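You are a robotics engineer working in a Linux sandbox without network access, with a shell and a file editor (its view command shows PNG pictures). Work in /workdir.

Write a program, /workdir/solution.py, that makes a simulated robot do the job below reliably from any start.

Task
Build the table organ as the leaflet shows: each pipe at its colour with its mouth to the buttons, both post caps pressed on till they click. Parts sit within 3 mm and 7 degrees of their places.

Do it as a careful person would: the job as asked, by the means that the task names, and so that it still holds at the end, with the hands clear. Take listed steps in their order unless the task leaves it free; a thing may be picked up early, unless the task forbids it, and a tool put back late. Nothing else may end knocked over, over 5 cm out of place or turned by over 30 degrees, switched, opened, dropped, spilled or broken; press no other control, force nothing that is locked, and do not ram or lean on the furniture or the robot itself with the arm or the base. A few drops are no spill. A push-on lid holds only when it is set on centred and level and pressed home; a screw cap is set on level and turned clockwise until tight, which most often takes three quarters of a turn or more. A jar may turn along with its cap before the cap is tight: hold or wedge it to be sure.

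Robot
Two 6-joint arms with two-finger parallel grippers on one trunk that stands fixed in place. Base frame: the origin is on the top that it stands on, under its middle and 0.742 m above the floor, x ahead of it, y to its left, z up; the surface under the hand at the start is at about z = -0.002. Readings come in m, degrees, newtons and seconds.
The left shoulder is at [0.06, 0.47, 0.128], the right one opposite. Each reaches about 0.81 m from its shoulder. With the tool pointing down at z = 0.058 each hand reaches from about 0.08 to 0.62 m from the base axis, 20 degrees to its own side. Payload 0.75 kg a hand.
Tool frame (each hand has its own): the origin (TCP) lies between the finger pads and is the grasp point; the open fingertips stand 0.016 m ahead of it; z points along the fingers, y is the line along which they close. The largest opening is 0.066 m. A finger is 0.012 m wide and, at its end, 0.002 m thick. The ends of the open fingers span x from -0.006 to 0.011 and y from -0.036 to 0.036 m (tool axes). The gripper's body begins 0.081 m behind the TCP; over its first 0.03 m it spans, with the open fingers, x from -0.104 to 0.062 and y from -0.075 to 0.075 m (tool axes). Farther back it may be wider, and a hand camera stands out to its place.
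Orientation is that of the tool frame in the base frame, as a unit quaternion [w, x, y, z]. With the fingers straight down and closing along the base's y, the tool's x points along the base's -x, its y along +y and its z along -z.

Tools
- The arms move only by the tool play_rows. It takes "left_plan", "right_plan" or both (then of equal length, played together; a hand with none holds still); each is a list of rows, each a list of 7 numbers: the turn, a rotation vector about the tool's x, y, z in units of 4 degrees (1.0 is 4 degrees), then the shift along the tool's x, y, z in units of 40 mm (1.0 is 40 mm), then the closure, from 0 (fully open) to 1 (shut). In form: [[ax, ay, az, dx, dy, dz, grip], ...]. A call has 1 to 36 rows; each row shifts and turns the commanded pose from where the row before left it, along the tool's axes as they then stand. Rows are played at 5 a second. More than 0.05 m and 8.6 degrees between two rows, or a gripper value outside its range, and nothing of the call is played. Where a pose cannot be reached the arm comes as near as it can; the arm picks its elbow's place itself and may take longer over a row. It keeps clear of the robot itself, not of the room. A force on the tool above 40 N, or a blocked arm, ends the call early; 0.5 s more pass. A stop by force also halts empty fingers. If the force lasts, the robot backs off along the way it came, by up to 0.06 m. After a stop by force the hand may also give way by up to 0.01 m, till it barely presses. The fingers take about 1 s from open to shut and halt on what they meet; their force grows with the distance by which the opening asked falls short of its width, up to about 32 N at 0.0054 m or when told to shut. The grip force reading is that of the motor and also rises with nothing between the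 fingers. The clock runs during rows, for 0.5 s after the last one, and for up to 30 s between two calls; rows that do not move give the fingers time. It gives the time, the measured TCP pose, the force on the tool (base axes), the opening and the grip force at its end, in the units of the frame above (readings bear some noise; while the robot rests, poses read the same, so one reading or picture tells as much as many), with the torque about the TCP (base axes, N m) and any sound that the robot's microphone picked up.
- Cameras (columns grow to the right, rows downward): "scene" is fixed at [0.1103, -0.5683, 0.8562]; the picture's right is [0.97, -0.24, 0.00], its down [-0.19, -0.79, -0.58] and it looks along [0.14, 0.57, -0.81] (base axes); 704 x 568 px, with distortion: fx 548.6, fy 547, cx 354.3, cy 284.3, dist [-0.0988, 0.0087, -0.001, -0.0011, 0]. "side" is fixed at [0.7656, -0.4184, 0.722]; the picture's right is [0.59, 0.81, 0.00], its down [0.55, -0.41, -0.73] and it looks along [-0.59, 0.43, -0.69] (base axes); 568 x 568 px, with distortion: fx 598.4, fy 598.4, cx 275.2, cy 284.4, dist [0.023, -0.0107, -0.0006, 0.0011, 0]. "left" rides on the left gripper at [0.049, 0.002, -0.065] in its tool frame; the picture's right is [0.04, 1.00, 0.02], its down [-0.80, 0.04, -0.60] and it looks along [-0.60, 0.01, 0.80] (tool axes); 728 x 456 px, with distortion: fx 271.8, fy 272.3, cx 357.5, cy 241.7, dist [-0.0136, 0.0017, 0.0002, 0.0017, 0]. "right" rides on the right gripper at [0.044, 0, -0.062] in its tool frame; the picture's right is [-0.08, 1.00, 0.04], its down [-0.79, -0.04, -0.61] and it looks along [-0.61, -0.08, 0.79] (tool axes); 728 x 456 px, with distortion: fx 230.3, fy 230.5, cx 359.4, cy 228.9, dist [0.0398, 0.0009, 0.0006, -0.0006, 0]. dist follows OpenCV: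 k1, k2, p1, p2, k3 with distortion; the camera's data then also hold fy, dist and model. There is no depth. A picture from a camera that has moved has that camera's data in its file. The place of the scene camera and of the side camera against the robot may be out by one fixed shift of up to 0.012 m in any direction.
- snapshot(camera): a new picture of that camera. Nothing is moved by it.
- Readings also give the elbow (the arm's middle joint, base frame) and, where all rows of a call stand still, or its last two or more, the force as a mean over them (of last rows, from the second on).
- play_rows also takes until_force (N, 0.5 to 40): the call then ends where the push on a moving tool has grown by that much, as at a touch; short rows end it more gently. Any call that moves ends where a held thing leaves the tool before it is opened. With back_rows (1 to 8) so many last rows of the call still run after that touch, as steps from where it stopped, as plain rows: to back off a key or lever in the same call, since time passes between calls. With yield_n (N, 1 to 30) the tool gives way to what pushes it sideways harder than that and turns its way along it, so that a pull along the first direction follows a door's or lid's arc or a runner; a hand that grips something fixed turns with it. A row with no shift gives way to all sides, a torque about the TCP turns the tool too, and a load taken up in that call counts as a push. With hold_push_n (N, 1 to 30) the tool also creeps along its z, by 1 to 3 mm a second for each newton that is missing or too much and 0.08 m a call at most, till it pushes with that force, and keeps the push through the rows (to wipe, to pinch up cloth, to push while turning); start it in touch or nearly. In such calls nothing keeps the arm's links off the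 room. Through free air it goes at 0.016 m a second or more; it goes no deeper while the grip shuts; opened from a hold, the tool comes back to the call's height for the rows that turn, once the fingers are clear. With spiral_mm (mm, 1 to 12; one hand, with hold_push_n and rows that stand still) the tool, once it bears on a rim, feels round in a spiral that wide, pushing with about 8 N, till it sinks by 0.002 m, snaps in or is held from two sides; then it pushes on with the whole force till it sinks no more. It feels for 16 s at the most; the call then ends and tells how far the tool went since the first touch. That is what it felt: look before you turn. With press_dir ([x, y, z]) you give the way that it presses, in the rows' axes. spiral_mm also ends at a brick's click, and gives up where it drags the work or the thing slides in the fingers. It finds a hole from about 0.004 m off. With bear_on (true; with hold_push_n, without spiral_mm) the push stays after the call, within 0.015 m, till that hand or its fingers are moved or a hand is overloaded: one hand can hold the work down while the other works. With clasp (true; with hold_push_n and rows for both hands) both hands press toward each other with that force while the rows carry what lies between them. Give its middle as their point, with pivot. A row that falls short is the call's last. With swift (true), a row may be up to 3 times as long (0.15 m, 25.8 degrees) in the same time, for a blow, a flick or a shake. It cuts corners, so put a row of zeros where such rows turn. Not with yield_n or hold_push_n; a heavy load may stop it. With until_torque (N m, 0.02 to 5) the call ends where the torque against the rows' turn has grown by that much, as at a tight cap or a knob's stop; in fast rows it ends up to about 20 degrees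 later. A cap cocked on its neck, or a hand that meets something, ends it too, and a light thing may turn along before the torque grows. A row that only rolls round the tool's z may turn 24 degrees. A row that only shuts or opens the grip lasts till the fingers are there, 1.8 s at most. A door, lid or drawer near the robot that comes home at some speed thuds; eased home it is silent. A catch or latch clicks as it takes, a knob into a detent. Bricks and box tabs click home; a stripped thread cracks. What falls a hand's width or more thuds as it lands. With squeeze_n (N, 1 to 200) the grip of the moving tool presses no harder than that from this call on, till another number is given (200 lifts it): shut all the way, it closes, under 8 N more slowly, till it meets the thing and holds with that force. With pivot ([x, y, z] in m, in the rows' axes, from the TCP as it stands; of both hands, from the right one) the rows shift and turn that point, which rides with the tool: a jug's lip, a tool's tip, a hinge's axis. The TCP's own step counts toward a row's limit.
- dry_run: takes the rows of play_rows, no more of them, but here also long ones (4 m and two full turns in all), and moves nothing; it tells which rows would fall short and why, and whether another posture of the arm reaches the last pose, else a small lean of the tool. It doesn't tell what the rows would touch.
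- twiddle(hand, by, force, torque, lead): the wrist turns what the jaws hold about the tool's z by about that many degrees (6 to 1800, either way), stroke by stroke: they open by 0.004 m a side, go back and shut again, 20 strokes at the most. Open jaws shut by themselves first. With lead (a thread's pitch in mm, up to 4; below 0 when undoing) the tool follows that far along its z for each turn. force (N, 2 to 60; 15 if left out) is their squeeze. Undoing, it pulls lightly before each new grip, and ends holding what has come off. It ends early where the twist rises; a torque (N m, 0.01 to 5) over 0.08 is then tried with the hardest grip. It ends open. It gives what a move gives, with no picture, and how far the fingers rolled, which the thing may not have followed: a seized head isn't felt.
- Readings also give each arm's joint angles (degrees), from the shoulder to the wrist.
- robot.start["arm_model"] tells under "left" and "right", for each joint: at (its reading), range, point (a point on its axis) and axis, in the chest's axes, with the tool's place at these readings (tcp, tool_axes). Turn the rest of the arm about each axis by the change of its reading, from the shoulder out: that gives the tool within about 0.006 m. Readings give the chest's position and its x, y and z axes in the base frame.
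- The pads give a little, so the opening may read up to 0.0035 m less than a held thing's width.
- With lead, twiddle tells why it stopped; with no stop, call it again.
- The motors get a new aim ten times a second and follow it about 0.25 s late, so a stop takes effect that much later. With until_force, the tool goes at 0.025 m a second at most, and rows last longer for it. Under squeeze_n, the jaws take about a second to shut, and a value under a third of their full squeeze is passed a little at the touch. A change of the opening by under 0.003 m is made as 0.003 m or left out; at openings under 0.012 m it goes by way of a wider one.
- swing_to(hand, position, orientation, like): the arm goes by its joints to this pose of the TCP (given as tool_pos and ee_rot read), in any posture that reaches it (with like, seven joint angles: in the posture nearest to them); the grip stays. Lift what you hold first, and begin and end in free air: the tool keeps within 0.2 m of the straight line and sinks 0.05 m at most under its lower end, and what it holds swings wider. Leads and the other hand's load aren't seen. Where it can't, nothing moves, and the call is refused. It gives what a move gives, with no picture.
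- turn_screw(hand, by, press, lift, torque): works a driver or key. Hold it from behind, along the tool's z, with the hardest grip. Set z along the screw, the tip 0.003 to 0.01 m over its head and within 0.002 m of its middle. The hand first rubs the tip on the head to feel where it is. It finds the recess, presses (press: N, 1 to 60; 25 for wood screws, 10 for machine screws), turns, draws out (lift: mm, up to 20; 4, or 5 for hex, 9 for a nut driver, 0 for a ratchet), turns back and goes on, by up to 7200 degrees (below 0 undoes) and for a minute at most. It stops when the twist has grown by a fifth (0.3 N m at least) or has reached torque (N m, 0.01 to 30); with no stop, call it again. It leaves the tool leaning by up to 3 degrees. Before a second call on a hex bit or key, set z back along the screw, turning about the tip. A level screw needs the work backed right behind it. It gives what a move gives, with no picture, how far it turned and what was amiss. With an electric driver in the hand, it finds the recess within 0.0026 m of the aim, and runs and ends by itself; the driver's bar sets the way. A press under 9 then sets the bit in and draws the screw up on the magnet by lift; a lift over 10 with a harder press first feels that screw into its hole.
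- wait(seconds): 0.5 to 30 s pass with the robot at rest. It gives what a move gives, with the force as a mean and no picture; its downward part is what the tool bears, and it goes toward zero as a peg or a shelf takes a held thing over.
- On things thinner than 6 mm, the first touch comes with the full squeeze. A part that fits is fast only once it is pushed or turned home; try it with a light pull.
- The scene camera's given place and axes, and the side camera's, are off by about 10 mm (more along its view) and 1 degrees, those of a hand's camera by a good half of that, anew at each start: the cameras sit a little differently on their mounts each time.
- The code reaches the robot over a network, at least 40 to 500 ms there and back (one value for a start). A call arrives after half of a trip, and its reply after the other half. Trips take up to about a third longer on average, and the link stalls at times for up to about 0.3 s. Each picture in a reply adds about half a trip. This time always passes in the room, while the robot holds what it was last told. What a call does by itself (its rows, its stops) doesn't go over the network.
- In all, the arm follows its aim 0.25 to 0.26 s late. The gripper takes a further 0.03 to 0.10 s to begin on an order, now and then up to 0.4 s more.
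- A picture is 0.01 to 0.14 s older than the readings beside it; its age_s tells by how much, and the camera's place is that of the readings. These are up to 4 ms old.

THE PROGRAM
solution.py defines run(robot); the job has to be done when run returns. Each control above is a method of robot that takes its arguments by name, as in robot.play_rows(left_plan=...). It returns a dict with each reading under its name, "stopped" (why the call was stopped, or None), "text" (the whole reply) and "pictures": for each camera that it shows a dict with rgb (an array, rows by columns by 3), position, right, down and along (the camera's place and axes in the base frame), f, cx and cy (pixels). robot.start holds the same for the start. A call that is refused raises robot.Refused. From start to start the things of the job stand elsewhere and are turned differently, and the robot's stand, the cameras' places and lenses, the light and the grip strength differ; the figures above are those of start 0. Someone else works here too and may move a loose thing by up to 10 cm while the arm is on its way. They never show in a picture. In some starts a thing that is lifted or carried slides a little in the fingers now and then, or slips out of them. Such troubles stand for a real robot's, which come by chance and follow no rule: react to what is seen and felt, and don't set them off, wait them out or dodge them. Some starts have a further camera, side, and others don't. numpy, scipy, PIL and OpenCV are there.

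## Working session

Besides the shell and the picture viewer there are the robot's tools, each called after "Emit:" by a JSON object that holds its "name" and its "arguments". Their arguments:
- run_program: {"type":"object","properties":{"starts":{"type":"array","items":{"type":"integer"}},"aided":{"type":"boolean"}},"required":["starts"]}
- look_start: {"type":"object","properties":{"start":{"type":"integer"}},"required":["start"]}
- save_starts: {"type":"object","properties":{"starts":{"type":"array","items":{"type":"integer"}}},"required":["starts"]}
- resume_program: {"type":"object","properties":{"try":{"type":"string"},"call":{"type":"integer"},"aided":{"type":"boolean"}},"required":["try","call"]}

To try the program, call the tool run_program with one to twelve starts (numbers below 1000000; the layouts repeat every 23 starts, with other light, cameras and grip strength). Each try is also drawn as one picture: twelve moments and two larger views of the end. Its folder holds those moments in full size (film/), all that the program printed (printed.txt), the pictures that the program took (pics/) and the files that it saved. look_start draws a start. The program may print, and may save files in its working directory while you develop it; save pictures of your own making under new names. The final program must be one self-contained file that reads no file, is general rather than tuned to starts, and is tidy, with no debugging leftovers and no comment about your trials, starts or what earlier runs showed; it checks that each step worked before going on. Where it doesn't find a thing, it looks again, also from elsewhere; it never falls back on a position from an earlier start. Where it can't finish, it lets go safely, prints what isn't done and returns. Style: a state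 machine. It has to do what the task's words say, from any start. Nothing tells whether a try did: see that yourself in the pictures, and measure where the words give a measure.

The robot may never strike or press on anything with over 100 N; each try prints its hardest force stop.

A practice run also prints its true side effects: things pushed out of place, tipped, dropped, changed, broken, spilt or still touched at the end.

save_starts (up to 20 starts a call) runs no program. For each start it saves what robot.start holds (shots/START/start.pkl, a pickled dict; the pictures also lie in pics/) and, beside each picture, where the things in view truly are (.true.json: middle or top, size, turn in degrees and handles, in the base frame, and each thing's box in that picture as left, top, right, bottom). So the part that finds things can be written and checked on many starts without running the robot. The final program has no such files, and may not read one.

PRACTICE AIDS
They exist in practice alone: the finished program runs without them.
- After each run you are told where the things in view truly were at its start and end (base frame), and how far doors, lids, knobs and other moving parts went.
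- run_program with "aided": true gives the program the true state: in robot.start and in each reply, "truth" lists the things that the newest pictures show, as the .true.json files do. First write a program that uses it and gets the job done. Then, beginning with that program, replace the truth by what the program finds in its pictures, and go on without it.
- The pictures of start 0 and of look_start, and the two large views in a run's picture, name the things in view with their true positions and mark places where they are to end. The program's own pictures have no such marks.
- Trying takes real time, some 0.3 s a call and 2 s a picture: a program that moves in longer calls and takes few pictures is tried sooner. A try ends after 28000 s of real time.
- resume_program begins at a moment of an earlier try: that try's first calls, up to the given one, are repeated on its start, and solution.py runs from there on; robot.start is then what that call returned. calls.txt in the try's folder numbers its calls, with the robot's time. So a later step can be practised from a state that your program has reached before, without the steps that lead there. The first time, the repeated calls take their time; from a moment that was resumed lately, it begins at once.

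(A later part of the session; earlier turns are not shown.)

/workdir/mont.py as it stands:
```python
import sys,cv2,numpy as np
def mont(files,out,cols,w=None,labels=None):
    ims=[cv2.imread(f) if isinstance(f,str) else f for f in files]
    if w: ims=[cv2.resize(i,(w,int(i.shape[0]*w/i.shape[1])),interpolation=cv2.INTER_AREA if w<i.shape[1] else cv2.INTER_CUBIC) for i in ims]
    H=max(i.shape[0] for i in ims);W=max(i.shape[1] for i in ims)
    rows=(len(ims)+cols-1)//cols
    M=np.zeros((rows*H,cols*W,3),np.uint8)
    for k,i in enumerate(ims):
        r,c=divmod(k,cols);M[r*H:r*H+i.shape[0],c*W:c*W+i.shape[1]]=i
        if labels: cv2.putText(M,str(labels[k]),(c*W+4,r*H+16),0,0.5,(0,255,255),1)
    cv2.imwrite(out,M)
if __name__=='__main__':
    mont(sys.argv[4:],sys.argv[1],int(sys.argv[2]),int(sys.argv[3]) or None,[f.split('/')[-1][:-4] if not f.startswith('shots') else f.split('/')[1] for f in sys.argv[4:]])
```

Emit:
{"name": "run_program", "arguments": {"starts": [129,136,137,138,139,140,141,142,143,144,152,158]}}

```text
start 129: the program ran to its end; ended at 2226 s after 934 calls; force stops 0; side effects: none; picture: runs/037_start129/film.png
truly, at the start (base frame, m): pipe rack middle [0.246, 0.002, 0.019], turned 88.0 degrees; red tipped pipe middle [0.409, -0.263, 0.097], turned 85.0 degrees; organ button middle [0.376, 0.196, 0.025], turned -47.0 degrees; orange tipped pipe middle [0.4, -0.368, 0.088], turned 85.0 degrees; organ button middle [0.414, 0.221, 0.025], turned 159.0 degrees; yellow tipped pipe middle [0.464, 0.348, 0.081], turned -1.0 degrees; organ button middle [0.403, 0.274, 0.025], turned -167.0 degrees; green tipped pipe middle [0.405, -0.315, 0.077], turned 85.0 degrees; organ button middle [0.406, 0.369, 0.025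], turned -46.0 degrees; teal tipped pipe middle [0.459, 0.295, 0.071], turned 85.0 degrees; organ button middle [0.382, -0.223, 0.025], turned 163.0 degrees; blue tipped pipe middle [0.45, 0.19, 0.065], turned 88.0 degrees; organ button middle [0.325, -0.27, 0.025], turned -174.0 degrees; purple tipped pipe middle [0.414, -0.21, 0.06], turned 178.0 degrees; organ button middle [0.38, -0.279, 0.025], turned 65.0 degrees; white tipped pipe middle [0.455, 0.243, 0.058], turned -89.0 degrees
truly, at the end (base frame, m): pipe rack middle [0.4, -0.006, 0.107], turned 86.0 degrees; red tipped pipe middle [0.407, 0.09, 0.129], turned -94.0 degrees; organ button middle [0.336, 0.04, 0.053], turned 48.0 degrees; orange tipped pipe middle [0.406, 0.062, 0.12], turned -94.0 degrees; organ button middle [0.34, 0.095, 0.053], turned 86.0 degrees; yellow tipped pipe middle [0.403, 0.035, 0.113], turned -94.0 degrees; organ button middle [0.334, 0.012, 0.053], turned 164.0 degrees; green tipped pipe middle [0.401, 0.007, 0.109], turned -94.0 degrees; organ button middle [0.339, 0.068, 0.053], turned -106.0 degrees; teal tipped pipe middle [0.399, -0.02, 0.102], turned -94.0 degrees; organ button middle [0.327, -0.071, 0.053], turned -179.0 degrees; blue tipped pipe middle [0.397, -0.048, 0.097], turned -94.0 degrees; organ button middle [0.332, -0.015, 0.053], turned 36.0 degrees; purple tipped pipe middle [0.395, -0.076, 0.092], turned -94.0 degrees; organ button middle [0.33, -0.043, 0.053], turned 81.0 degrees; white tipped pipe middle [0.393, -0.103, 0.089], turned -94.0 degrees
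The organ is built.

start 136: the program ran to its end; ended at 2000 s after 888 calls; force stops 0; side effects: none; picture: runs/037_start136/film.png
truly, at the start (base frame, m): pipe rack middle [0.185, -0.017, 0.011], turned 92.0 degrees; red tipped pipe middle [0.392, -0.272, 0.088], turned 100.0 degrees; organ button middle [0.3, 0.164, 0.017], turned -99.0 degrees; orange tipped pipe middle [0.395, -0.324, 0.08], turned -2.0 degrees; organ button middle [0.251, 0.222, 0.017], turned 87.0 degrees; yellow tipped pipe middle [0.355, 0.229, 0.073], turned 10.0 degrees; organ button middle [0.305, 0.212, 0.017], turned 39.0 degrees; green tipped pipe middle [0.347, 0.333, 0.069], turned 94.0 degrees; organ button middle [0.312, 0.406, 0.009], turned -167.0 degrees; teal tipped pipe middle [0.359, 0.177, 0.062], turned 94.0 degrees; organ button middle [0.347, -0.198, 0.017], turned -7.0 degrees; blue tipped pipe middle [0.399, -0.376, 0.057], turned 94.0 degrees; organ button middle [0.338, -0.244, 0.017], turned -69.0 degrees; purple tipped pipe middle [0.388, -0.22, 0.052], turned 96.0 degrees; organ button middle [0.345, -0.305, 0.017], turned 86.0 degrees; white tipped pipe middle [0.351, 0.281, 0.049], turned -86.0 degrees
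truly, at the end (base frame, m): pipe rack middle [0.337, -0.027, 0.098], turned 94.0 degrees; red tipped pipe middle [0.33, 0.069, 0.12], turned -86.0 degrees; organ button middle [0.266, 0.038, 0.044], turned 7.0 degrees; orange tipped pipe middle [0.332, 0.042, 0.111], turned -86.0 degrees; organ button middle [0.269, -0.017, 0.044], turned 28.0 degrees; yellow tipped pipe middle [0.334, 0.014, 0.104], turned -86.0 degrees; organ button middle [0.268, 0.01, 0.044], turned -172.0 degrees; green tipped pipe middle [0.336, -0.013, 0.1], turned -86.0 degrees; organ button middle [0.264, 0.065, 0.044], turned -2.0 degrees; teal tipped pipe middle [0.338, -0.041, 0.094], turned -86.0 degrees; organ button middle [0.277, -0.127, 0.044], turned -114.0 degrees; blue tipped pipe middle [0.339, -0.068, 0.088], turned -86.0 degrees; organ button middle [0.275, -0.1, 0.044], turned -70.0 degrees; purple tipped pipe middle [0.342, -0.095, 0.083], turned -86.0 degrees; organ button middle [0.271, -0.045, 0.044], turned 147.0 degrees; white tipped pipe middle [0.343, -0.123, 0.081], turned -86.0 degrees
The organ is built.

start 137: the program ran to its end; ended at 2216 s after 960 calls; force stops 0; side effects: none; picture: runs/037_start137/film.png
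truly, at the start (base frame, m): pipe rack middle [0.265, -0.035, 0.014], turned 86.0 degrees; red tipped pipe middle [0.437, -0.375, 0.095], turned -7.0 degrees; organ button middle [0.43, 0.142, 0.02], turned 159.0 degrees; orange tipped pipe middle [0.434, -0.43, 0.086], turned 86.0 degrees; organ button middle [0.364, 0.209, 0.02], turned 155.0 degrees; yellow tipped pipe middle [0.441, -0.321, 0.078], turned 86.0 degrees; organ button middle [0.427, 0.286, 0.02], turned -71.0 degrees; green tipped pipe middle [0.473, 0.202, 0.074], turned 86.0 degrees; organ button middle [0.345, 0.379, 0.012], turned -57.0 degrees; teal tipped pipe middle [0.476, 0.257, 0.068], turned 80.0 degrees; organ button middle [0.335, -0.26, 0.02], turned 13.0 degrees; blue tipped pipe middle [0.444, -0.267, 0.062], turned -88.0 degrees; organ button middle [0.332, -0.314, 0.02], turned -23.0 degrees; purple tipped pipe middle [0.47, 0.148, 0.057], turned 86.0 degrees; organ button middle [0.393, -0.319, 0.02], turned 80.0 degrees; white tipped pipe middle [0.48, 0.311, 0.054], turned 86.0 degrees
truly, at the end (base frame, m): pipe rack middle [0.421, -0.056, 0.105], turned 87.0 degrees; red tipped pipe middle [0.426, 0.045, 0.127], turned -93.0 degrees; organ button middle [0.357, 0.048, 0.049], turned 115.0 degrees; orange tipped pipe middle [0.425, 0.015, 0.118], turned -93.0 degrees; organ button middle [0.353, -0.039, 0.049], turned -100.0 degrees; yellow tipped pipe middle [0.423, -0.013, 0.111], turned -93.0 degrees; organ button middle [0.354, -0.01, 0.049], turned -100.0 degrees; green tipped pipe middle [0.422, -0.042, 0.107], turned -93.0 degrees; organ button middle [0.355, 0.019, 0.049], turned -145.0 degrees; teal tipped pipe middle [0.42, -0.07, 0.1], turned -93.0 degrees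; organ button middle [0.35, -0.095, 0.049], turned -104.0 degrees; blue tipped pipe middle [0.418, -0.099, 0.095], turned -93.0 degrees; organ button middle [0.351, -0.067, 0.049], turned -172.0 degrees; purple tipped pipe middle [0.417, -0.127, 0.089], turned -93.0 degrees; organ button middle [0.347, -0.153, 0.049], turned 111.0 degrees; white tipped pipe middle [0.415, -0.156, 0.087], turned -93.0 degrees
The organ is built.

start 138: the program ran to its end; ended at 2581 s after 1309 calls; force stops 0; side effects: none; picture: runs/037_start138/film.png
truly, at the start (base frame, m): pipe rack middle [0.191, -0.02, 0.017], turned 97.0 degrees; red tipped pipe middle [0.405, -0.258, 0.093], turned 1.0 degrees; organ button middle [0.257, 0.171, 0.023], turned 63.0 degrees; orange tipped pipe middle [0.353, 0.232, 0.085], turned -168.0 degrees; organ button middle [0.293, 0.224, 0.023], turned 120.0 degrees; yellow tipped pipe middle [0.41, -0.309, 0.078], turned -168.0 degrees; organ button middle [0.267, 0.297, 0.023], turned 39.0 degrees; green tipped pipe middle [0.359, 0.181, 0.074], turned 96.0 degrees; organ button middle [0.216, 0.301, 0.023], turned 67.0 degrees; teal tipped pipe middle [0.415, -0.359, 0.068], turned 96.0 degrees; organ button middle [0.323, -0.183, 0.023], turned 158.0 degrees; blue tipped pipe middle [0.343, 0.334, 0.063], turned 96.0 degrees; organ button middle [0.28, -0.235, 0.023], turned -154.0 degrees; purple tipped pipe middle [0.348, 0.283, 0.058], turned 0.0 degrees; organ button middle [0.283, -0.329, 0.023], turned -65.0 degrees; white tipped pipe middle [0.393, -0.178, 0.055], turned 92.0 degrees
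truly, at the end (base frame, m): pipe rack middle [0.347, -0.016, 0.103], turned 95.0 degrees; red tipped pipe middle [0.338, 0.078, 0.124], turned -85.0 degrees; organ button middle [0.273, 0.072, 0.05], turned -43.0 degrees; orange tipped pipe middle [0.341, 0.051, 0.115], turned -85.0 degrees; organ button middle [0.276, 0.045, 0.05], turned 57.0 degrees; yellow tipped pipe middle [0.343, 0.024, 0.109], turned -85.0 degrees; organ button middle [0.279, 0.018, 0.05], turned -38.0 degrees; green tipped pipe middle [0.345, -0.003, 0.105], turned -85.0 degrees; organ button middle [0.281, -0.009, 0.05], turned -114.0 degrees; teal tipped pipe middle [0.348, -0.03, 0.098], turned -85.0 degrees; organ button middle [0.303, -0.173, 0.014], turned -85.0 degrees; blue tipped pipe middle [0.35, -0.056, 0.093], turned -85.0 degrees; organ button middle [0.286, -0.062, 0.05], turned 69.0 degrees; purple tipped pipe middle [0.352, -0.083, 0.088], turned -86.0 degrees; organ button middle [0.284, -0.036, 0.05], turned 159.0 degrees; white tipped pipe middle [0.355, -0.11, 0.086], turned -85.0 degrees
Setback: the white pipe was not seen in its place
Setback: the white pipe was not seen in its place
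Setback: the white pipe was not seen in its place
Setback: the white pipe was not seen in its place
Setback: the white button cannot be taken where it is
Setback: the white button cannot be taken where it is
Setback: the white button cannot be taken where it is
Setback: the white button cannot be taken where it is
Setback: the white button cannot be taken where it is
Setback: the white button cannot be taken where it is
Setback: the white button cannot be taken where it is
Setback: the white button cannot be taken where it is
Setback: the white button cannot be taken where it is
Setback: the white button cannot be taken where it is
Setback: the white button cannot be taken where it is
Not done: button 8

start 139: the program ran to its end; ended at 1826 s after 882 calls; force stops 0; side effects: none; picture: runs/037_start139/film.png
truly, at the start (base frame, m): pipe rack middle [0.236, -0.04, 0.018], turned 85.0 degrees; red tipped pipe middle [0.431, -0.404, 0.098], turned -82.0 degrees; organ button middle [0.35, 0.179, 0.024], turned -50.0 degrees; orange tipped pipe middle [0.407, 0.33, 0.089], turned 7.0 degrees; organ button middle [0.27, 0.237, 0.024], turned -169.0 degrees; yellow tipped pipe middle [0.429, -0.35, 0.082], turned 92.0 degrees; organ button middle [0.352, 0.289, 0.024], turned -105.0 degrees; green tipped pipe middle [0.426, -0.242, 0.078], turned -4.0 degrees; organ button middle [0.262, 0.378, 0.017], turned -139.0 degrees; teal tipped pipe middle [0.41, 0.222, 0.071], turned 92.0 degrees; organ button middle [0.364, -0.273, 0.024], turned -137.0 degrees; blue tipped pipe middle [0.412, 0.168, 0.066], turned -90.0 degrees; organ button middle [0.365, -0.317, 0.024], turned 141.0 degrees; purple tipped pipe middle [0.408, 0.276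, 0.061], turned 92.0 degrees; organ button middle [0.345, -0.355, 0.024], turned -100.0 degrees; white tipped pipe middle [0.427, -0.296, 0.058], turned -92.0 degrees
truly, at the end (base frame, m): pipe rack middle [0.385, -0.042, 0.108], turned 92.0 degrees; red tipped pipe middle [0.382, 0.057, 0.131], turned -88.0 degrees; organ button middle [0.314, 0.027, 0.053], turned -62.0 degrees; orange tipped pipe middle [0.383, 0.029, 0.122], turned -88.0 degrees; organ button middle [0.316, -0.029, 0.053], turned 116.0 degrees; yellow tipped pipe middle [0.384, 0.001, 0.114], turned -88.0 degrees; organ button middle [0.315, -0.001, 0.053], turned 166.0 degrees; green tipped pipe middle [0.384, -0.027, 0.11], turned -88.0 degrees; organ button middle [0.313, 0.056, 0.053], turned 131.0 degrees; teal tipped pipe middle [0.386, -0.056, 0.104], turned -88.0 degrees; organ button middle [0.319, -0.143, 0.053], turned 133.0 degrees; blue tipped pipe middle [0.386, -0.085, 0.098], turned -88.0 degrees; organ button middle [0.317, -0.087, 0.053], turned -158.0 degrees; purple tipped pipe middle [0.387, -0.113, 0.093], turned -89.0 degrees; organ button middle [0.317, -0.058, 0.053], turned 140.0 degrees; white tipped pipe middle [0.387, -0.141, 0.09], turned -88.0 degrees
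The organ is built.

start 140: the program ran to its end; ended at 1815 s after 924 calls; force stops 0; side effects: none; picture: runs/037_start140/film.png
truly, at the start (base frame, m): pipe rack middle [0.222, -0.031, 0.014], turned 103.0 degrees; red tipped pipe middle [0.468, -0.234, 0.093], turned 103.0 degrees; organ button middle [0.281, 0.218, 0.02], turned -175.0 degrees; orange tipped pipe middle [0.325, 0.364, 0.084], turned 17.0 degrees; organ button middle [0.247, 0.237, 0.02], turned -141.0 degrees; yellow tipped pipe middle [0.337, 0.312, 0.077], turned 10.0 degrees; organ button middle [0.235, 0.288, 0.02], turned -70.0 degrees; green tipped pipe middle [0.362, 0.21, 0.073], turned 109.0 degrees; organ button middle [0.222, 0.339, 0.02], turned -77.0 degrees; teal tipped pipe middle [0.455, -0.182, 0.067], turned -72.0 degrees; organ button middle [0.422, -0.176, 0.02], turned 15.0 degrees; blue tipped pipe middle [0.492, -0.336, 0.061], turned -172.0 degrees; organ button middle [0.405, -0.224, 0.02], turned -154.0 degrees; purple tipped pipe middle [0.48, -0.285, 0.056], turned 14.0 degrees; organ button middle [0.429, -0.277, 0.02], turned 155.0 degrees; white tipped pipe middle [0.35, 0.261, 0.053], turned -73.0 degrees
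truly, at the end (base frame, m): pipe rack middle [0.375, 0.004, 0.103], turned 102.0 degrees; red tipped pipe middle [0.355, 0.098, 0.125], turned -78.0 degrees; organ button middle [0.289, 0.084, 0.048], turned -103.0 degrees; orange tipped pipe middle [0.36, 0.071, 0.116], turned -78.0 degrees; organ button middle [0.3, 0.03, 0.048], turned 159.0 degrees; yellow tipped pipe middle [0.366, 0.044, 0.109], turned -78.0 degrees; organ button middle [0.306, 0.002, 0.048], turned 81.0 degrees; green tipped pipe middle [0.372, 0.017, 0.105], turned -78.0 degrees; organ button middle [0.295, 0.056, 0.048], turned 102.0 degrees; teal tipped pipe middle [0.378, -0.01, 0.098], turned -78.0 degrees; organ button middle [0.33, -0.106, 0.048], turned -62.0 degrees; blue tipped pipe middle [0.384, -0.038, 0.093], turned -78.0 degrees; organ button middle [0.324, -0.079, 0.048], turned 144.0 degrees; purple tipped pipe middle [0.39, -0.065, 0.088], turned -78.0 degrees; organ button middle [0.318, -0.052, 0.048], turned -147.0 degrees; white tipped pipe middle [0.396, -0.091, 0.085], turned -77.0 degrees
The organ is built.

start 141: the program ran to its end; ended at 1550 s after 815 calls; force stops 0; side effects: none; picture: runs/037_start141/film.png
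truly, at the start (base frame, m): pipe rack middle [0.256, -0.052, 0.01], turned 98.0 degrees; red tipped pipe middle [0.411, 0.294, 0.088], turned 0.0 degrees; organ button middle [0.317, 0.179, 0.016], turned -28.0 degrees; orange tipped pipe middle [0.406, 0.347, 0.08], turned 96.0 degrees; organ button middle [0.377, 0.2, 0.016], turned 41.0 degrees; yellow tipped pipe middle [0.416, 0.242, 0.073], turned 96.0 degrees; organ button middle [0.275, 0.241, 0.016], turned -133.0 degrees; green tipped pipe middle [0.473, -0.315, 0.069], turned -169.0 degrees; organ button middle [0.37, 0.363, 0.016], turned -87.0 degrees; teal tipped pipe middle [0.478, -0.367, 0.062], turned -169.0 degrees; organ button middle [0.38, -0.207, 0.016], turned 111.0 degrees; blue tipped pipe middle [0.468, -0.263, 0.057], turned -78.0 degrees; organ button middle [0.398, -0.286, 0.016], turned 85.0 degrees; purple tipped pipe middle [0.462, -0.21, 0.052], turned -87.0 degrees; organ button middle [0.368, -0.326, 0.016], turned 109.0 degrees; white tipped pipe middle [0.422, 0.19, 0.049], turned 3.0 degrees
truly, at the end (base frame, m): pipe rack middle [0.411, -0.014, 0.098], turned 96.0 degrees; red tipped pipe middle [0.402, 0.082, 0.12], turned -84.0 degrees; organ button middle [0.34, 0.02, 0.044], turned -87.0 degrees; orange tipped pipe middle [0.404, 0.054, 0.111], turned -84.0 degrees; organ button middle [0.338, 0.047, 0.044], turned 27.0 degrees; yellow tipped pipe middle [0.407, 0.027, 0.104], turned -84.0 degrees; organ button middle [0.343, -0.008, 0.044], turned 48.0 degrees; green tipped pipe middle [0.41, -0.001, 0.1], turned -84.0 degrees; organ button middle [0.335, 0.075, 0.044], turned 139.0 degrees; teal tipped pipe middle [0.413, -0.029, 0.094], turned -84.0 degrees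; organ button middle [0.352, -0.091, 0.044], turned -10.0 degrees; blue tipped pipe middle [0.416, -0.056, 0.088], turned -84.0 degrees; organ button middle [0.349, -0.063, 0.044], turned -33.0 degrees; purple tipped pipe middle [0.419, -0.084, 0.083], turned -84.0 degrees; organ button middle [0.346, -0.036, 0.044], turned 34.0 degrees; white tipped pipe middle [0.422, -0.111, 0.081], turned -85.0 degrees
The organ is built.

start 142: the program ran to its end; ended at 1737 s after 890 calls; force stops 0; side effects: none; picture: runs/037_start142/film.png
truly, at the start (base frame, m): pipe rack middle [0.23, -0.034, 0.012], turned 102.0 degrees; red tipped pipe middle [0.353, 0.288, 0.089], turned 102.0 degrees; organ button middle [0.308, 0.21, 0.018], turned -56.0 degrees; orange tipped pipe middle [0.463, -0.251, 0.08], turned -84.0 degrees; organ button middle [0.262, 0.216, 0.018], turned -173.0 degrees; yellow tipped pipe middle [0.483, -0.352, 0.074], turned 102.0 degrees; organ button middle [0.295, 0.26, 0.018], turned 78.0 degrees; green tipped pipe middle [0.452, -0.2, 0.07], turned 102.0 degrees; organ button middle [0.272, 0.329, 0.018], turned 119.0 degrees; teal tipped pipe middle [0.342, 0.338, 0.063], turned -162.0 degrees; organ button middle [0.352, -0.197, 0.018], turned 176.0 degrees; blue tipped pipe middle [0.473, -0.301, 0.058], turned 102.0 degrees; organ button middle [0.396, -0.254, 0.018], turned 125.0 degrees; purple tipped pipe middle [0.363, 0.237, 0.053], turned 6.0 degrees; organ button middle [0.429, -0.348, 0.018], turned -34.0 degrees; white tipped pipe middle [0.373, 0.186, 0.05], turned 108.0 degrees
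truly, at the end (base frame, m): pipe rack middle [0.384, -0.013, 0.098], turned 102.0 degrees; red tipped pipe middle [0.364, 0.081, 0.12], turned -78.0 degrees; organ button middle [0.306, 0.04, 0.045], turned 49.0 degrees; orange tipped pipe middle [0.37, 0.054, 0.111], turned -78.0 degrees; organ button middle [0.317, -0.013, 0.045], turned 113.0 degrees; yellow tipped pipe middle [0.375, 0.027, 0.105], turned -78.0 degrees; organ button middle [0.311, 0.013, 0.045], turned -131.0 degrees; green tipped pipe middle [0.381, 0.001, 0.101], turned -78.0 degrees; organ button middle [0.3, 0.067, 0.045], turned 44.0 degrees; teal tipped pipe middle [0.387, -0.026, 0.094], turned -78.0 degrees; organ button middle [0.334, -0.093, 0.045], turned 148.0 degrees; blue tipped pipe middle [0.393, -0.052, 0.089], turned -78.0 degrees; organ button middle [0.323, -0.039, 0.045], turned 48.0 degrees; purple tipped pipe middle [0.398, -0.079, 0.084], turned -78.0 degrees; organ button middle [0.328, -0.066, 0.045], turned 26.0 degrees; white tipped pipe middle [0.404, -0.106, 0.081], turned -78.0 degrees
The organ is built.

start 143: the program ran to its end; ended at 1732 s after 919 calls; force stops 0; side effects: none; picture: runs/037_start143/film.png
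truly, at the start (base frame, m): pipe rack middle [0.232, -0.058, 0.01], turned 104.0 degrees; red tipped pipe middle [0.447, -0.267, 0.091], turned -169.0 degrees; organ button middle [0.327, 0.175, 0.017], turned -124.0 degrees; orange tipped pipe middle [0.383, 0.195, 0.082], turned -76.0 degrees; organ button middle [0.293, 0.23, 0.017], turned 92.0 degrees; yellow tipped pipe middle [0.462, -0.373, 0.075], turned -88.0 degrees; organ button middle [0.308, 0.273, 0.017], turned 73.0 degrees; green tipped pipe middle [0.361, 0.356, 0.07], turned 14.0 degrees; organ button middle [0.309, 0.311, 0.017], turned -67.0 degrees; teal tipped pipe middle [0.368, 0.302, 0.064], turned -76.0 degrees; organ button middle [0.372, -0.202, 0.017], turned 137.0 degrees; blue tipped pipe middle [0.376, 0.249, 0.058], turned 12.0 degrees; organ button middle [0.34, -0.281, 0.017], turned 156.0 degrees; purple tipped pipe middle [0.454, -0.32, 0.053], turned 98.0 degrees; organ button middle [0.392, -0.282, 0.017], turned -101.0 degrees; white tipped pipe middle [0.44, -0.213, 0.05], turned 104.0 degrees
truly, at the end (base frame, m): pipe rack middle [0.377, -0.012, 0.101], turned 98.0 degrees; red tipped pipe middle [0.363, 0.087, 0.123], turned -82.0 degrees; organ button middle [0.296, 0.077, 0.045], turned -123.0 degrees; orange tipped pipe middle [0.367, 0.058, 0.114], turned -82.0 degrees; organ button middle [0.307, -0.008, 0.045], turned 46.0 degrees; yellow tipped pipe middle [0.371, 0.03, 0.107], turned -82.0 degrees; organ button middle [0.303, 0.021, 0.045], turned -19.0 degrees; green tipped pipe middle [0.375, 0.002, 0.103], turned -82.0 degrees; organ button middle [0.3, 0.049, 0.045], turned -127.0 degrees; teal tipped pipe middle [0.379, -0.026, 0.096], turned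 -82.0 degrees; organ button middle [0.319, -0.092, 0.045], turned 48.0 degrees; blue tipped pipe middle [0.383, -0.055, 0.091], turned -82.0 degrees; organ button middle [0.311, -0.037, 0.045], turned -146.0 degrees; purple tipped pipe middle [0.387, -0.083, 0.085], turned -82.0 degrees; organ button middle [0.315, -0.064, 0.045], turned -70.0 degrees; white tipped pipe middle [0.391, -0.111, 0.083], turned -83.0 degrees
The organ is built.

start 144: the program ran to its end; ended at 1721 s after 890 calls; force stops 0; side effects: none; picture: runs/037_start144/film.png
truly, at the start (base frame, m): pipe rack middle [0.277, 0.08, 0.017], turned 96.0 degrees; red tipped pipe middle [0.431, 0.381, 0.096], turned 95.0 degrees; organ button middle [0.406, 0.249, 0.023], turned -105.0 degrees; orange tipped pipe middle [0.441, 0.276, 0.087], turned -177.0 degrees; organ button middle [0.314, 0.305, 0.023], turned -159.0 degrees; yellow tipped pipe middle [0.489, -0.233, 0.08], turned 95.0 degrees; organ button middle [0.282, 0.327, 0.023], turned -177.0 degrees; green tipped pipe middle [0.427, 0.434, 0.076], turned 101.0 degrees; organ button middle [0.343, 0.455, 0.023], turned 149.0 degrees; teal tipped pipe middle [0.484, -0.18, 0.069], turned -177.0 degrees; organ button middle [0.416, -0.108, 0.023], turned -50.0 degrees; blue tipped pipe middle [0.436, 0.329, 0.064], turned 95.0 degrees; organ button middle [0.347, -0.209, 0.023], turned 179.0 degrees; purple tipped pipe middle [0.494, -0.286, 0.059], turned 101.0 degrees; organ button middle [0.402, -0.237, 0.023], turned 101.0 degrees; white tipped pipe middle [0.479, -0.127, 0.056], turned 95.0 degrees
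truly, at the end (base frame, m): pipe rack middle [0.425, 0.069, 0.105], turned 96.0 degrees; red tipped pipe middle [0.415, 0.166, 0.128], turned -84.0 degrees; organ button middle [0.347, 0.159, 0.051], turned -60.0 degrees; orange tipped pipe middle [0.418, 0.138, 0.119], turned -84.0 degrees; organ button middle [0.353, 0.103, 0.051], turned 81.0 degrees; yellow tipped pipe middle [0.42, 0.11, 0.112], turned -84.0 degrees; organ button middle [0.356, 0.076, 0.051], turned 152.0 degrees; green tipped pipe middle [0.423, 0.082, 0.108], turned -84.0 degrees; organ button middle [0.351, 0.131, 0.051], turned 30.0 degrees; teal tipped pipe middle [0.426, 0.054, 0.101], turned -84.0 degrees; organ button middle [0.368, -0.036, 0.051], turned -65.0 degrees; blue tipped pipe middle [0.429, 0.027, 0.096], turned -84.0 degrees; organ button middle [0.359, 0.048, 0.051], turned 74.0 degrees; purple tipped pipe middle [0.432, -0.001, 0.09], turned -85.0 degrees; organ button middle [0.362, 0.02, 0.051], turned -4.0 degrees; white tipped pipe middle [0.435, -0.028, 0.088], turned -84.0 degrees
The organ is built.

start 152: the program ran to its end; ended at 1992 s after 931 calls; force stops 0; side effects: none; picture: runs/037_start152/film.png
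truly, at the start (base frame, m): pipe rack middle [0.246, 0.002, 0.019], turned 88.0 degrees; red tipped pipe middle [0.409, -0.263, 0.097], turned 85.0 degrees; organ button middle [0.376, 0.196, 0.025], turned -47.0 degrees; orange tipped pipe middle [0.4, -0.368, 0.088], turned 85.0 degrees; organ button middle [0.414, 0.221, 0.025], turned 159.0 degrees; yellow tipped pipe middle [0.464, 0.348, 0.081], turned -1.0 degrees; organ button middle [0.403, 0.274, 0.025], turned -167.0 degrees; green tipped pipe middle [0.405, -0.315, 0.077], turned 85.0 degrees; organ button middle [0.406, 0.369, 0.025], turned -46.0 degrees; teal tipped pipe middle [0.459, 0.295, 0.071], turned 85.0 degrees; organ button middle [0.382, -0.223, 0.025], turned 163.0 degrees; blue tipped pipe middle [0.45, 0.19, 0.065], turned 88.0 degrees; organ button middle [0.325, -0.27, 0.025], turned -174.0 degrees; purple tipped pipe middle [0.414, -0.21, 0.06], turned 178.0 degrees; organ button middle [0.38, -0.279, 0.025], turned 65.0 degrees; white tipped pipe middle [0.455, 0.243, 0.058], turned -89.0 degrees
truly, at the end (base frame, m): pipe rack middle [0.395, -0.013, 0.107], turned 85.0 degrees; red tipped pipe middle [0.404, 0.084, 0.129], turned -95.0 degrees; organ button middle [0.331, 0.035, 0.053], turned 44.0 degrees; orange tipped pipe middle [0.401, 0.056, 0.12], turned -95.0 degrees; organ button middle [0.334, 0.062, 0.053], turned 160.0 degrees; yellow tipped pipe middle [0.399, 0.029, 0.113], turned -95.0 degrees; organ button middle [0.329, 0.007, 0.053], turned 164.0 degrees; green tipped pipe middle [0.396, 0.001, 0.109], turned -95.0 degrees; organ button middle [0.337, 0.09, 0.053], turned 179.0 degrees; teal tipped pipe middle [0.393, -0.027, 0.102], turned -95.0 degrees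; organ button middle [0.322, -0.076, 0.053], turned 164.0 degrees; blue tipped pipe middle [0.391, -0.055, 0.097], turned -95.0 degrees; organ button middle [0.327, -0.021, 0.053], turned 80.0 degrees; purple tipped pipe middle [0.388, -0.082, 0.092], turned -95.0 degrees; organ button middle [0.324, -0.049, 0.053], turned 82.0 degrees; white tipped pipe middle [0.387, -0.11, 0.089], turned -95.0 degrees
The organ is built.

start 158: the program ran to its end; ended at 2006 s after 922 calls; force stops 0; side effects: none; picture: runs/037_start158/film.png
truly, at the start (base frame, m): pipe rack middle [0.283, 0.006, 0.01], turned 91.0 degrees; red tipped pipe middle [0.504, -0.276, 0.089], turned 98.0 degrees; organ button middle [0.356, 0.188, 0.016], turned 145.0 degrees; orange tipped pipe middle [0.511, -0.328, 0.08], turned 2.0 degrees; organ button middle [0.376, 0.252, 0.016], turned -125.0 degrees; yellow tipped pipe middle [0.411, 0.389, 0.073], turned 98.0 degrees; organ button middle [0.362, 0.335, 0.016], turned -57.0 degrees; green tipped pipe middle [0.496, -0.223, 0.069], turned -173.0 degrees; organ button middle [0.37, 0.447, 0.008], turned -171.0 degrees; teal tipped pipe middle [0.426, 0.284, 0.063], turned 14.0 degrees; organ button middle [0.384, -0.185, 0.016], turned -13.0 degrees; blue tipped pipe middle [0.418, 0.336, 0.057], turned -79.0 degrees; organ button middle [0.448, -0.201, 0.016], turned 92.0 degrees; purple tipped pipe middle [0.433, 0.231, 0.052], turned 14.0 degrees; organ button middle [0.418, -0.281, 0.016], turned 27.0 degrees; white tipped pipe middle [0.489, -0.171, 0.049], turned -88.0 degrees
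truly, at the end (base frame, m): pipe rack middle [0.427, 0.025, 0.099], turned 98.0 degrees; red tipped pipe middle [0.414, 0.123, 0.121], turned -82.0 degrees; organ button middle [0.351, 0.086, 0.044], turned -139.0 degrees; orange tipped pipe middle [0.418, 0.095, 0.112], turned -82.0 degrees; organ button middle [0.355, 0.058, 0.044], turned -155.0 degrees; yellow tipped pipe middle [0.422, 0.068, 0.105], turned -82.0 degrees; organ button middle [0.358, 0.031, 0.044], turned -116.0 degrees; green tipped pipe middle [0.425, 0.039, 0.101], turned -82.0 degrees; organ button middle [0.347, 0.114, 0.044], turned 84.0 degrees; teal tipped pipe middle [0.429, 0.012, 0.094], turned -82.0 degrees; organ button middle [0.366, -0.025, 0.044], turned -134.0 degrees; blue tipped pipe middle [0.433, -0.016, 0.089], turned -82.0 degrees; organ button middle [0.374, -0.08, 0.044], turned 167.0 degrees; purple tipped pipe middle [0.436, -0.044, 0.084], turned -82.0 degrees; organ button middle [0.362, 0.002, 0.044], turned -49.0 degrees; white tipped pipe middle [0.441, -0.071, 0.081], turned -82.0 degrees
The organ is built.
```

```bash
cd /workdir; md5sum solution.py tmp/final_c.py; ls runs | tail -20; ls dev | head -80; cat dev/ends2.py; ls runs/037_start138 runs/037_start138/film; cat runs/037_start138/printed.txt
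```

```text
58ec1e3dbb26a896e268f8874fb02f08  solution.py
58ec1e3dbb26a896e268f8874fb02f08  tmp/final_c.py
035_start134
035_start135
035_start20
035_start21
035_start22
036_start129
036_start133
036_start20
037_start129
037_start136
037_start137
037_start138
037_start139
037_start140
037_start141
037_start142
037_start143
037_start144
037_start152
037_start158
cat.py
cc.py
cf.py
cock.py
d1.py
d2.py
d3.py
d4.py
d5.py
drift.py
drop.py
ed.py
ends.py
ends2.py
flat.py
ins.py
lin.py
mc.py
mock.py
off.py
only_survey.py
rec.py
res.py
sbp.py
shift.py
sup.py
sv.py
sv2.py
sv3.py
sv4.py
sv5.py
tools.py
tr.py
trace.py
vf.py
wall.py
wrongway.py
zoom.py
# ends2.py RUNPREFIX : the last scene frame of each try, cropped round the organ
import sys,glob,cv2,numpy as np; sys.path.insert(0,'/workdir')
from mont import mont
ims=[];lab=[]
for d in sorted(glob.glob(f'/workdir/runs/{sys.argv[1]}_*')):
    I=cv2.imread(sorted(glob.glob(f'{d}/film/*'))[int(sys.argv[2])]); H=cv2.cvtColor(I,cv2.COLOR_BGR2HSV)
    m=cv2.GaussianBlur(np.float32((H[...,0]>4)&(H[...,0]<16)&(H[...,1]>165)),(0,0),25); m[:170]=0; m[:,:260]=0; m[:,520:]=0; m[430:]=0
    y,x=np.unravel_index(m.argmax(),m.shape); y=max(y,160); x=max(x,130)
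    ims.append((255*(I[y-160:y+80,x-120:x+120]/255.)**.75).astype(np.uint8)); lab.append(d.split('start')[-1])
mont(ims,'/workdir/tmp/m.png',4,440,lab)
runs/037_start138:
calls.txt
film
film.png
pics
printed.txt
solution.py

runs/037_start138/film:
00_0s.png
01_64s.png
02_137s.png
03_234s.png
04_363s.png
05_570s.png
06_909s.png
07_1125s.png
08_1392s.png
09_1716s.png
10_2128s.png
11_2581s.png
Setback: the white pipe was not seen in its place
Setback: the white pipe was not seen in its place
Setback: the white pipe was not seen in its place
Setback: the white pipe was not seen in its place
Setback: the white button cannot be taken where it is
Setback: the white button cannot be taken where it is
Setback: the white button cannot be taken where it is
Setback: the white button cannot be taken where it is
Setback: the white button cannot be taken where it is
Setback: the white button cannot be taken where it is
Setback: the white button cannot be taken where it is
Setback: the white button cannot be taken where it is
Setback: the white button cannot be taken where it is
Setback: the white button cannot be taken where it is
Setback: the white button cannot be taken where it is
Not done: button 8
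```

```bash
cd /workdir; wc -l src/*; cat src/90_job.py
```

```text
   157 src/10_geometry.py
   336 src/20_arm.py
   409 src/30_kit.py
    87 src/40_paths.py
   194 src/50_view.py
   116 src/55_calibration.py
    75 src/60_fit.py
   227 src/65_find.py
   104 src/70_crew.py
   227 src/75_plan.py
   253 src/80_hands.py
   273 src/90_job.py
  2458 total
# ---------------------------------------------------------------- the job, as a state machine

class Builder(Hands):
    """Each state does one step, checks it, and returns the state that follows."""

    PATIENCE = 60  # steps after which a seat is put off, and after as many again given up
    MOST_SETBACKS = 150

    def __init__(self, robot):
        super().__init__(robot)
        self.seats, self.seat, self.part = [], None, None
        self.goal = self.taker = self.last_seen = None
        self.setbacks = self.fumbles = self.reviews = 0

    def work(self):
        state = self.calibrate
        while state:
            try:
                state = state()
            except (Setback, ValueError, cv2.error) as setback:
                print("Setback:", setback)
                self.setbacks += 1
                state = self.recover if self.setbacks < (self.MOST_SETBACKS + 10 if self.seats else 4) else self.finish

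    def calibrate(self):
        scene = self.scene
        for arm in self.arms:
            self.park(scene.other(arm))
            if not self.find_chest(arm):
                raise Setback("the wind chest was not found")
            self.study_chest(arm, 5, (220, 270))
            self.study_chest(arm, 6, (140, 190))
        scene.furnish()
        self.seats, self.last_seen = kit_seats(scene, self.calibration.order), scene.at(0, 0, 0)
        return self.survey

    def survey(self):
        """Looks over the work place for all the parts, from more stations if some are missing."""
        scene, views = self.scene, []
        for stations, arms, lying in ((self.STATIONS[:5], self.arms[::-1], ["cap"]),
                                      (self.STATIONS[5:], self.arms, ["pipe", "cap"])):
            if all(part.place is not None for part in scene.parts):
                break
            for arm in arms:
                self.park(scene.other(arm))
                views += [view for station in stations for view in self.scan(arm, station)]
            for kinds, upright in ((["rack", "pipe", "button"], True), (lying, False)):
                for part in scene.parts:
                    if part.place is None and part.kind in kinds:
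                        self.spot(part, views, upright)
        scene.tick_off_pockets()
        return self.choose

    def choose(self):
        """Takes the next seat that is not done and the part for it."""
        seats = self.seats if self.seats[0].part else self.seats[:1]
        waiting = [seat for seat in seats
                   if not seat.done and seat.steps < 2 * self.PATIENCE and self.setbacks < self.MOST_SETBACKS]
        seat = min(waiting, key=lambda seat: seat.steps // self.PATIENCE, default=None)
        if self.part and self.part.carrier:
            return self.plan if seat is self.seat and self.fumbles < 3 else self.put_aside
        if not seat:
            return self.review
        loose = [part for part in self.scene.parts if not part.seat and seat.suits(part)]
        self.seat, self.part = seat, seat.part or min(loose, key=seat.remoteness)
        self.last_seen = seat.store if self.part.hinge is None else self.last_seen
        seat.steps += 1
        return self.press_home if seat.part else self.find if self.part.place is None else self.pick

    def find(self):
        found = self.search(self.part, self.last_seen, elsewhere=False)
        self.seat.steps += 6 if found else 30
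        if not found:
            raise Setback(f"the {self.part.name} was not found")
        self.scene.tick_off_pockets()
        return self.choose

    def doubt(self):
        """Looks for the part elsewhere, since what cannot be had may only look like it."""
        self.lose(self.part)
        self.search(self.part, self.last_seen, elsewhere=True)
        return self.choose

    def lose(self, part):
        self.last_seen = carry(part.pose, part.badge) if part.round else part.middle
        part.pass_to(None)
        part.place, part.tried = None, []

    def pick(self):
        part = self.part
        self.seek_mouth(part, 0.35)
        if part.round:
            part.pose = levelled(part.pose, self.scene.mat)
        for part.slack in SLACKS:
            with suppress(NoWay):
                grasp, before = Planner(self.scene, part, self.seat).chain()[0][0], part.pose
                break
        else:
            self.seat.steps += 8
            raise NoWay(f"the {part.name} cannot be taken where it is")
        part.tried.append(before @ grasp.tool)
        if not self.confirm(part, self.approach(grasp, part)):
            raise Setback(f"the {part.name} was not seen in its place")
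        change = twist_of(inverse(before @ grasp.tool) @ part.pose @ grasp.tool)
        if norm(change[:3]) > 12 or norm(change[3:]) > 15 * DEG:
            part.tried.pop()
            return self.choose
        self.take(grasp, part)
        self.fumbles = 0
        self.hoist(grasp.arm)
        return self.plan

    def plan(self):
        """Decides from how the part lies in the fingers whether it can be set or needs another grasp."""
        part = self.part
        self.seat.steps += 1
        self.view_in_hand(part)
        part.heed_votes()
        planner = Planner(self.scene, part, self.seat)
        (held, _), *onward = planner.chain()
        if not onward:
            self.goal = planner.setting(held)[1]
            return self.present
        self.taker, change = onward[0]
        self.goal = change(held, self.taker)[1]
        return self.hand_over if change == planner.meeting else self.lay_down

    def tool_for(self, height):
        """The tool pose that brings the part this high over its goal."""
        return pose(height * Z) @ self.goal @ inverse(self.part.place)

    def hand_over(self):
        part, giver = self.part, self.part.carrier
        self.go(giver, giver.posture(self.tool_for(0)))
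        self.view_in_hand(part)
        fit = self.sight(part, self.approach(self.taker, part), part.pose @ self.taker.tool, leeway(3, 1.5))
        if fit.support > 0.4:
            part.pose = fit.pose
        self.take(self.taker, part)
        self.withdraw(giver, part, part.opening)
        return self.choose

    def put_aside(self):
        self.goal = Planner(self.scene, self.part, self.seat).leaving()
        return self.lay_down

    def lay_down(self):
        part, arm = self.part, self.part.carrier
        self.go(arm, arm.posture(self.tool_for(35)))
        arm.line(self.tool_for(9), 8)
        arm.line(self.tool_for(-2), 4, free=False)
        part.pass_to(None)
        part.pose = self.goal
        self.withdraw(arm, part, part.opening)
        return self.choose

    def present(self):
        """Holds the part over its seat and brings the other hand's camera to watch."""
        part, seat, arm = self.part, self.seat, self.part.carrier
        self.go(arm, arm.posture(self.tool_for(seat.clear)))
        tools = [self.tool_for(0) @ pose(-30 * Z), self.tool_for(0), self.tool_for(seat.entry)]
        avoid = [solid for tool in tools for solid in arm.solids(arm.posture(tool), part.opening)]
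        self.view_in_hand(part, seat.landmark)
        if self.seek_mouth(part, 1.0):
            return self.choose
        for view in self.watch(self.scene.other(arm), seat, part, avoid):
            self.measure(part, view, seat.landmark)
        if norm((part.pose - seat.frame)[:2, 3]) > 7:
            arm.line(self.tool_for(seat.clear), 6)
        return self.lower

    def lower(self):
        """Lines the part up and feels it into its seat; where it stops short, it is set straight."""
        part, seat, arm = self.part, self.seat, self.part.carrier
        planned = self.tool_for(0)
        for _ in range(4):
            seat.steps += 1
            if norm(twist_of(inverse(planned) @ self.tool_for(0)) / leeway(14, 12)) > 1:
                raise Setback(f"the {part.name} has shifted in the fingers")
            if part.round or seat.height(part) > seat.entry - 4:
                arm.line(self.tool_for(seat.entry + 11), 6)
                self.gauge(part, seat)
                heights = seat.entry + np.array([6, 2.5, -3])
            else:
                heights = seat.height(part) + np.array([6, 2, -3] if part.kind == "pipe" else [-5])
            for height in heights:
                arm.line(self.tool_for(height), 2, free=height > seat.entry)
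            clicked = arm.feel()
            seat.home = clicked or part.kind != "cap"
            self.gauge(part, seat)
            if clicked or seat.takes(part):
                return self.release
        raise Setback(f"the {part.name} did not go in")

    def release(self):
        part, arm = self.part, self.part.carrier
        part.pass_to(None)
        self.withdraw(arm, part, part.ajar)
        return self.inspect

    def inspect(self):
        part, seat = self.part, self.seat
        views = [self.snap(arm) for arm in self.arms]
        self.follow_chest(views)
        if not self.verify(seat, part, views):
            raise Setback(f"the {part.name} does not sit in its place")
        part.seat, seat.part = seat, part
        return self.choose

    def press_home(self):
        """Presses a cap down with the shut fingertips till it clicks."""
        seat = self.seat
        seat.steps += 10
        touch = Planner(self.scene, seat.part, seat).pressing(self.rng)
        fit = self.sight(seat.landmark, self.approach(touch, seat.part), seat.frame, leeway(2.5, 0.5))
        above, near, on_top = touch.way_in(fit.motion @ seat.frame)
        touch.arm.set_fingers(0)
        touch.arm.line(near, 8)
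        touch.arm.line(pose(-Z) @ on_top, 3, free=False)
        seat.home = touch.arm.press(34)
        touch.arm.line(above)
        if not seat.home:
            raise Setback(f"the {seat.name} did not click")
        return self.choose

    def recover(self):
        """Frees the hands after a setback and makes sure where the chest and the part are."""
        self.link.call("wait", seconds=1.0)
        part, seat = self.part, self.seat
        if not part:
            return self.survey if self.seats else self.calibrate
        seat.steps += 2
        self.fumbles += 1
        slipped = part.carrier and not self.holds(part.carrier, part)
        if slipped:
            self.lose(part)
        self.back_off(part.opening)
        self.check_chest()
        if slipped and norm((self.last_seen - seat.frame[:3, 3])[:2]) < 10:
            part.pose = seat.frame
            return self.inspect
        if part.place is not None and not part.carrier and not part.seat:
            if part.round and self.fumbles == 4:
                return self.doubt
            if not self.still_there(part):
                self.lose(part)
        return self.find if part.place is None and seat.steps < self.PATIENCE else self.choose

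    def review(self):
        """Looks whether pipes and buttons still sit in their places."""
        self.reviews += 1
        for arm in self.arms if self.reviews < 3 else ():
            self.park(self.scene.other(arm))
            views = [view for station in self.FRONT_STATIONS for view in self.scan(arm, station)]
            for seat in self.seats[3:]:
                if seat.part and self.free_arm(seat.frame[:3, 3]) is arm:
                    part = seat.part
                    part.votes = part.votes.clip(-6, 0.5)
                    if not self.verify(seat, part, views):
                        self.seat, self.part, seat.part, part.seat = seat, part, None, None
                        raise Setback(f"the {part.name} does not sit as it should")
        return self.finish

    def finish(self):
        for arm in self.arms:
            with suppress(Setback):
                self.park(arm)
        undone = [seat.name for seat in self.seats if not seat.done] if self.seats else ["all"]
        print("Not done: " + ", ".join(undone) if undone else "The organ is built.")


def run(robot):
    Builder(robot).work()
```

```bash
cd /workdir; python3 dev/ends2.py 037 11; cp tmp/m.png tmp/m037.png
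```

```text
(no output)
```

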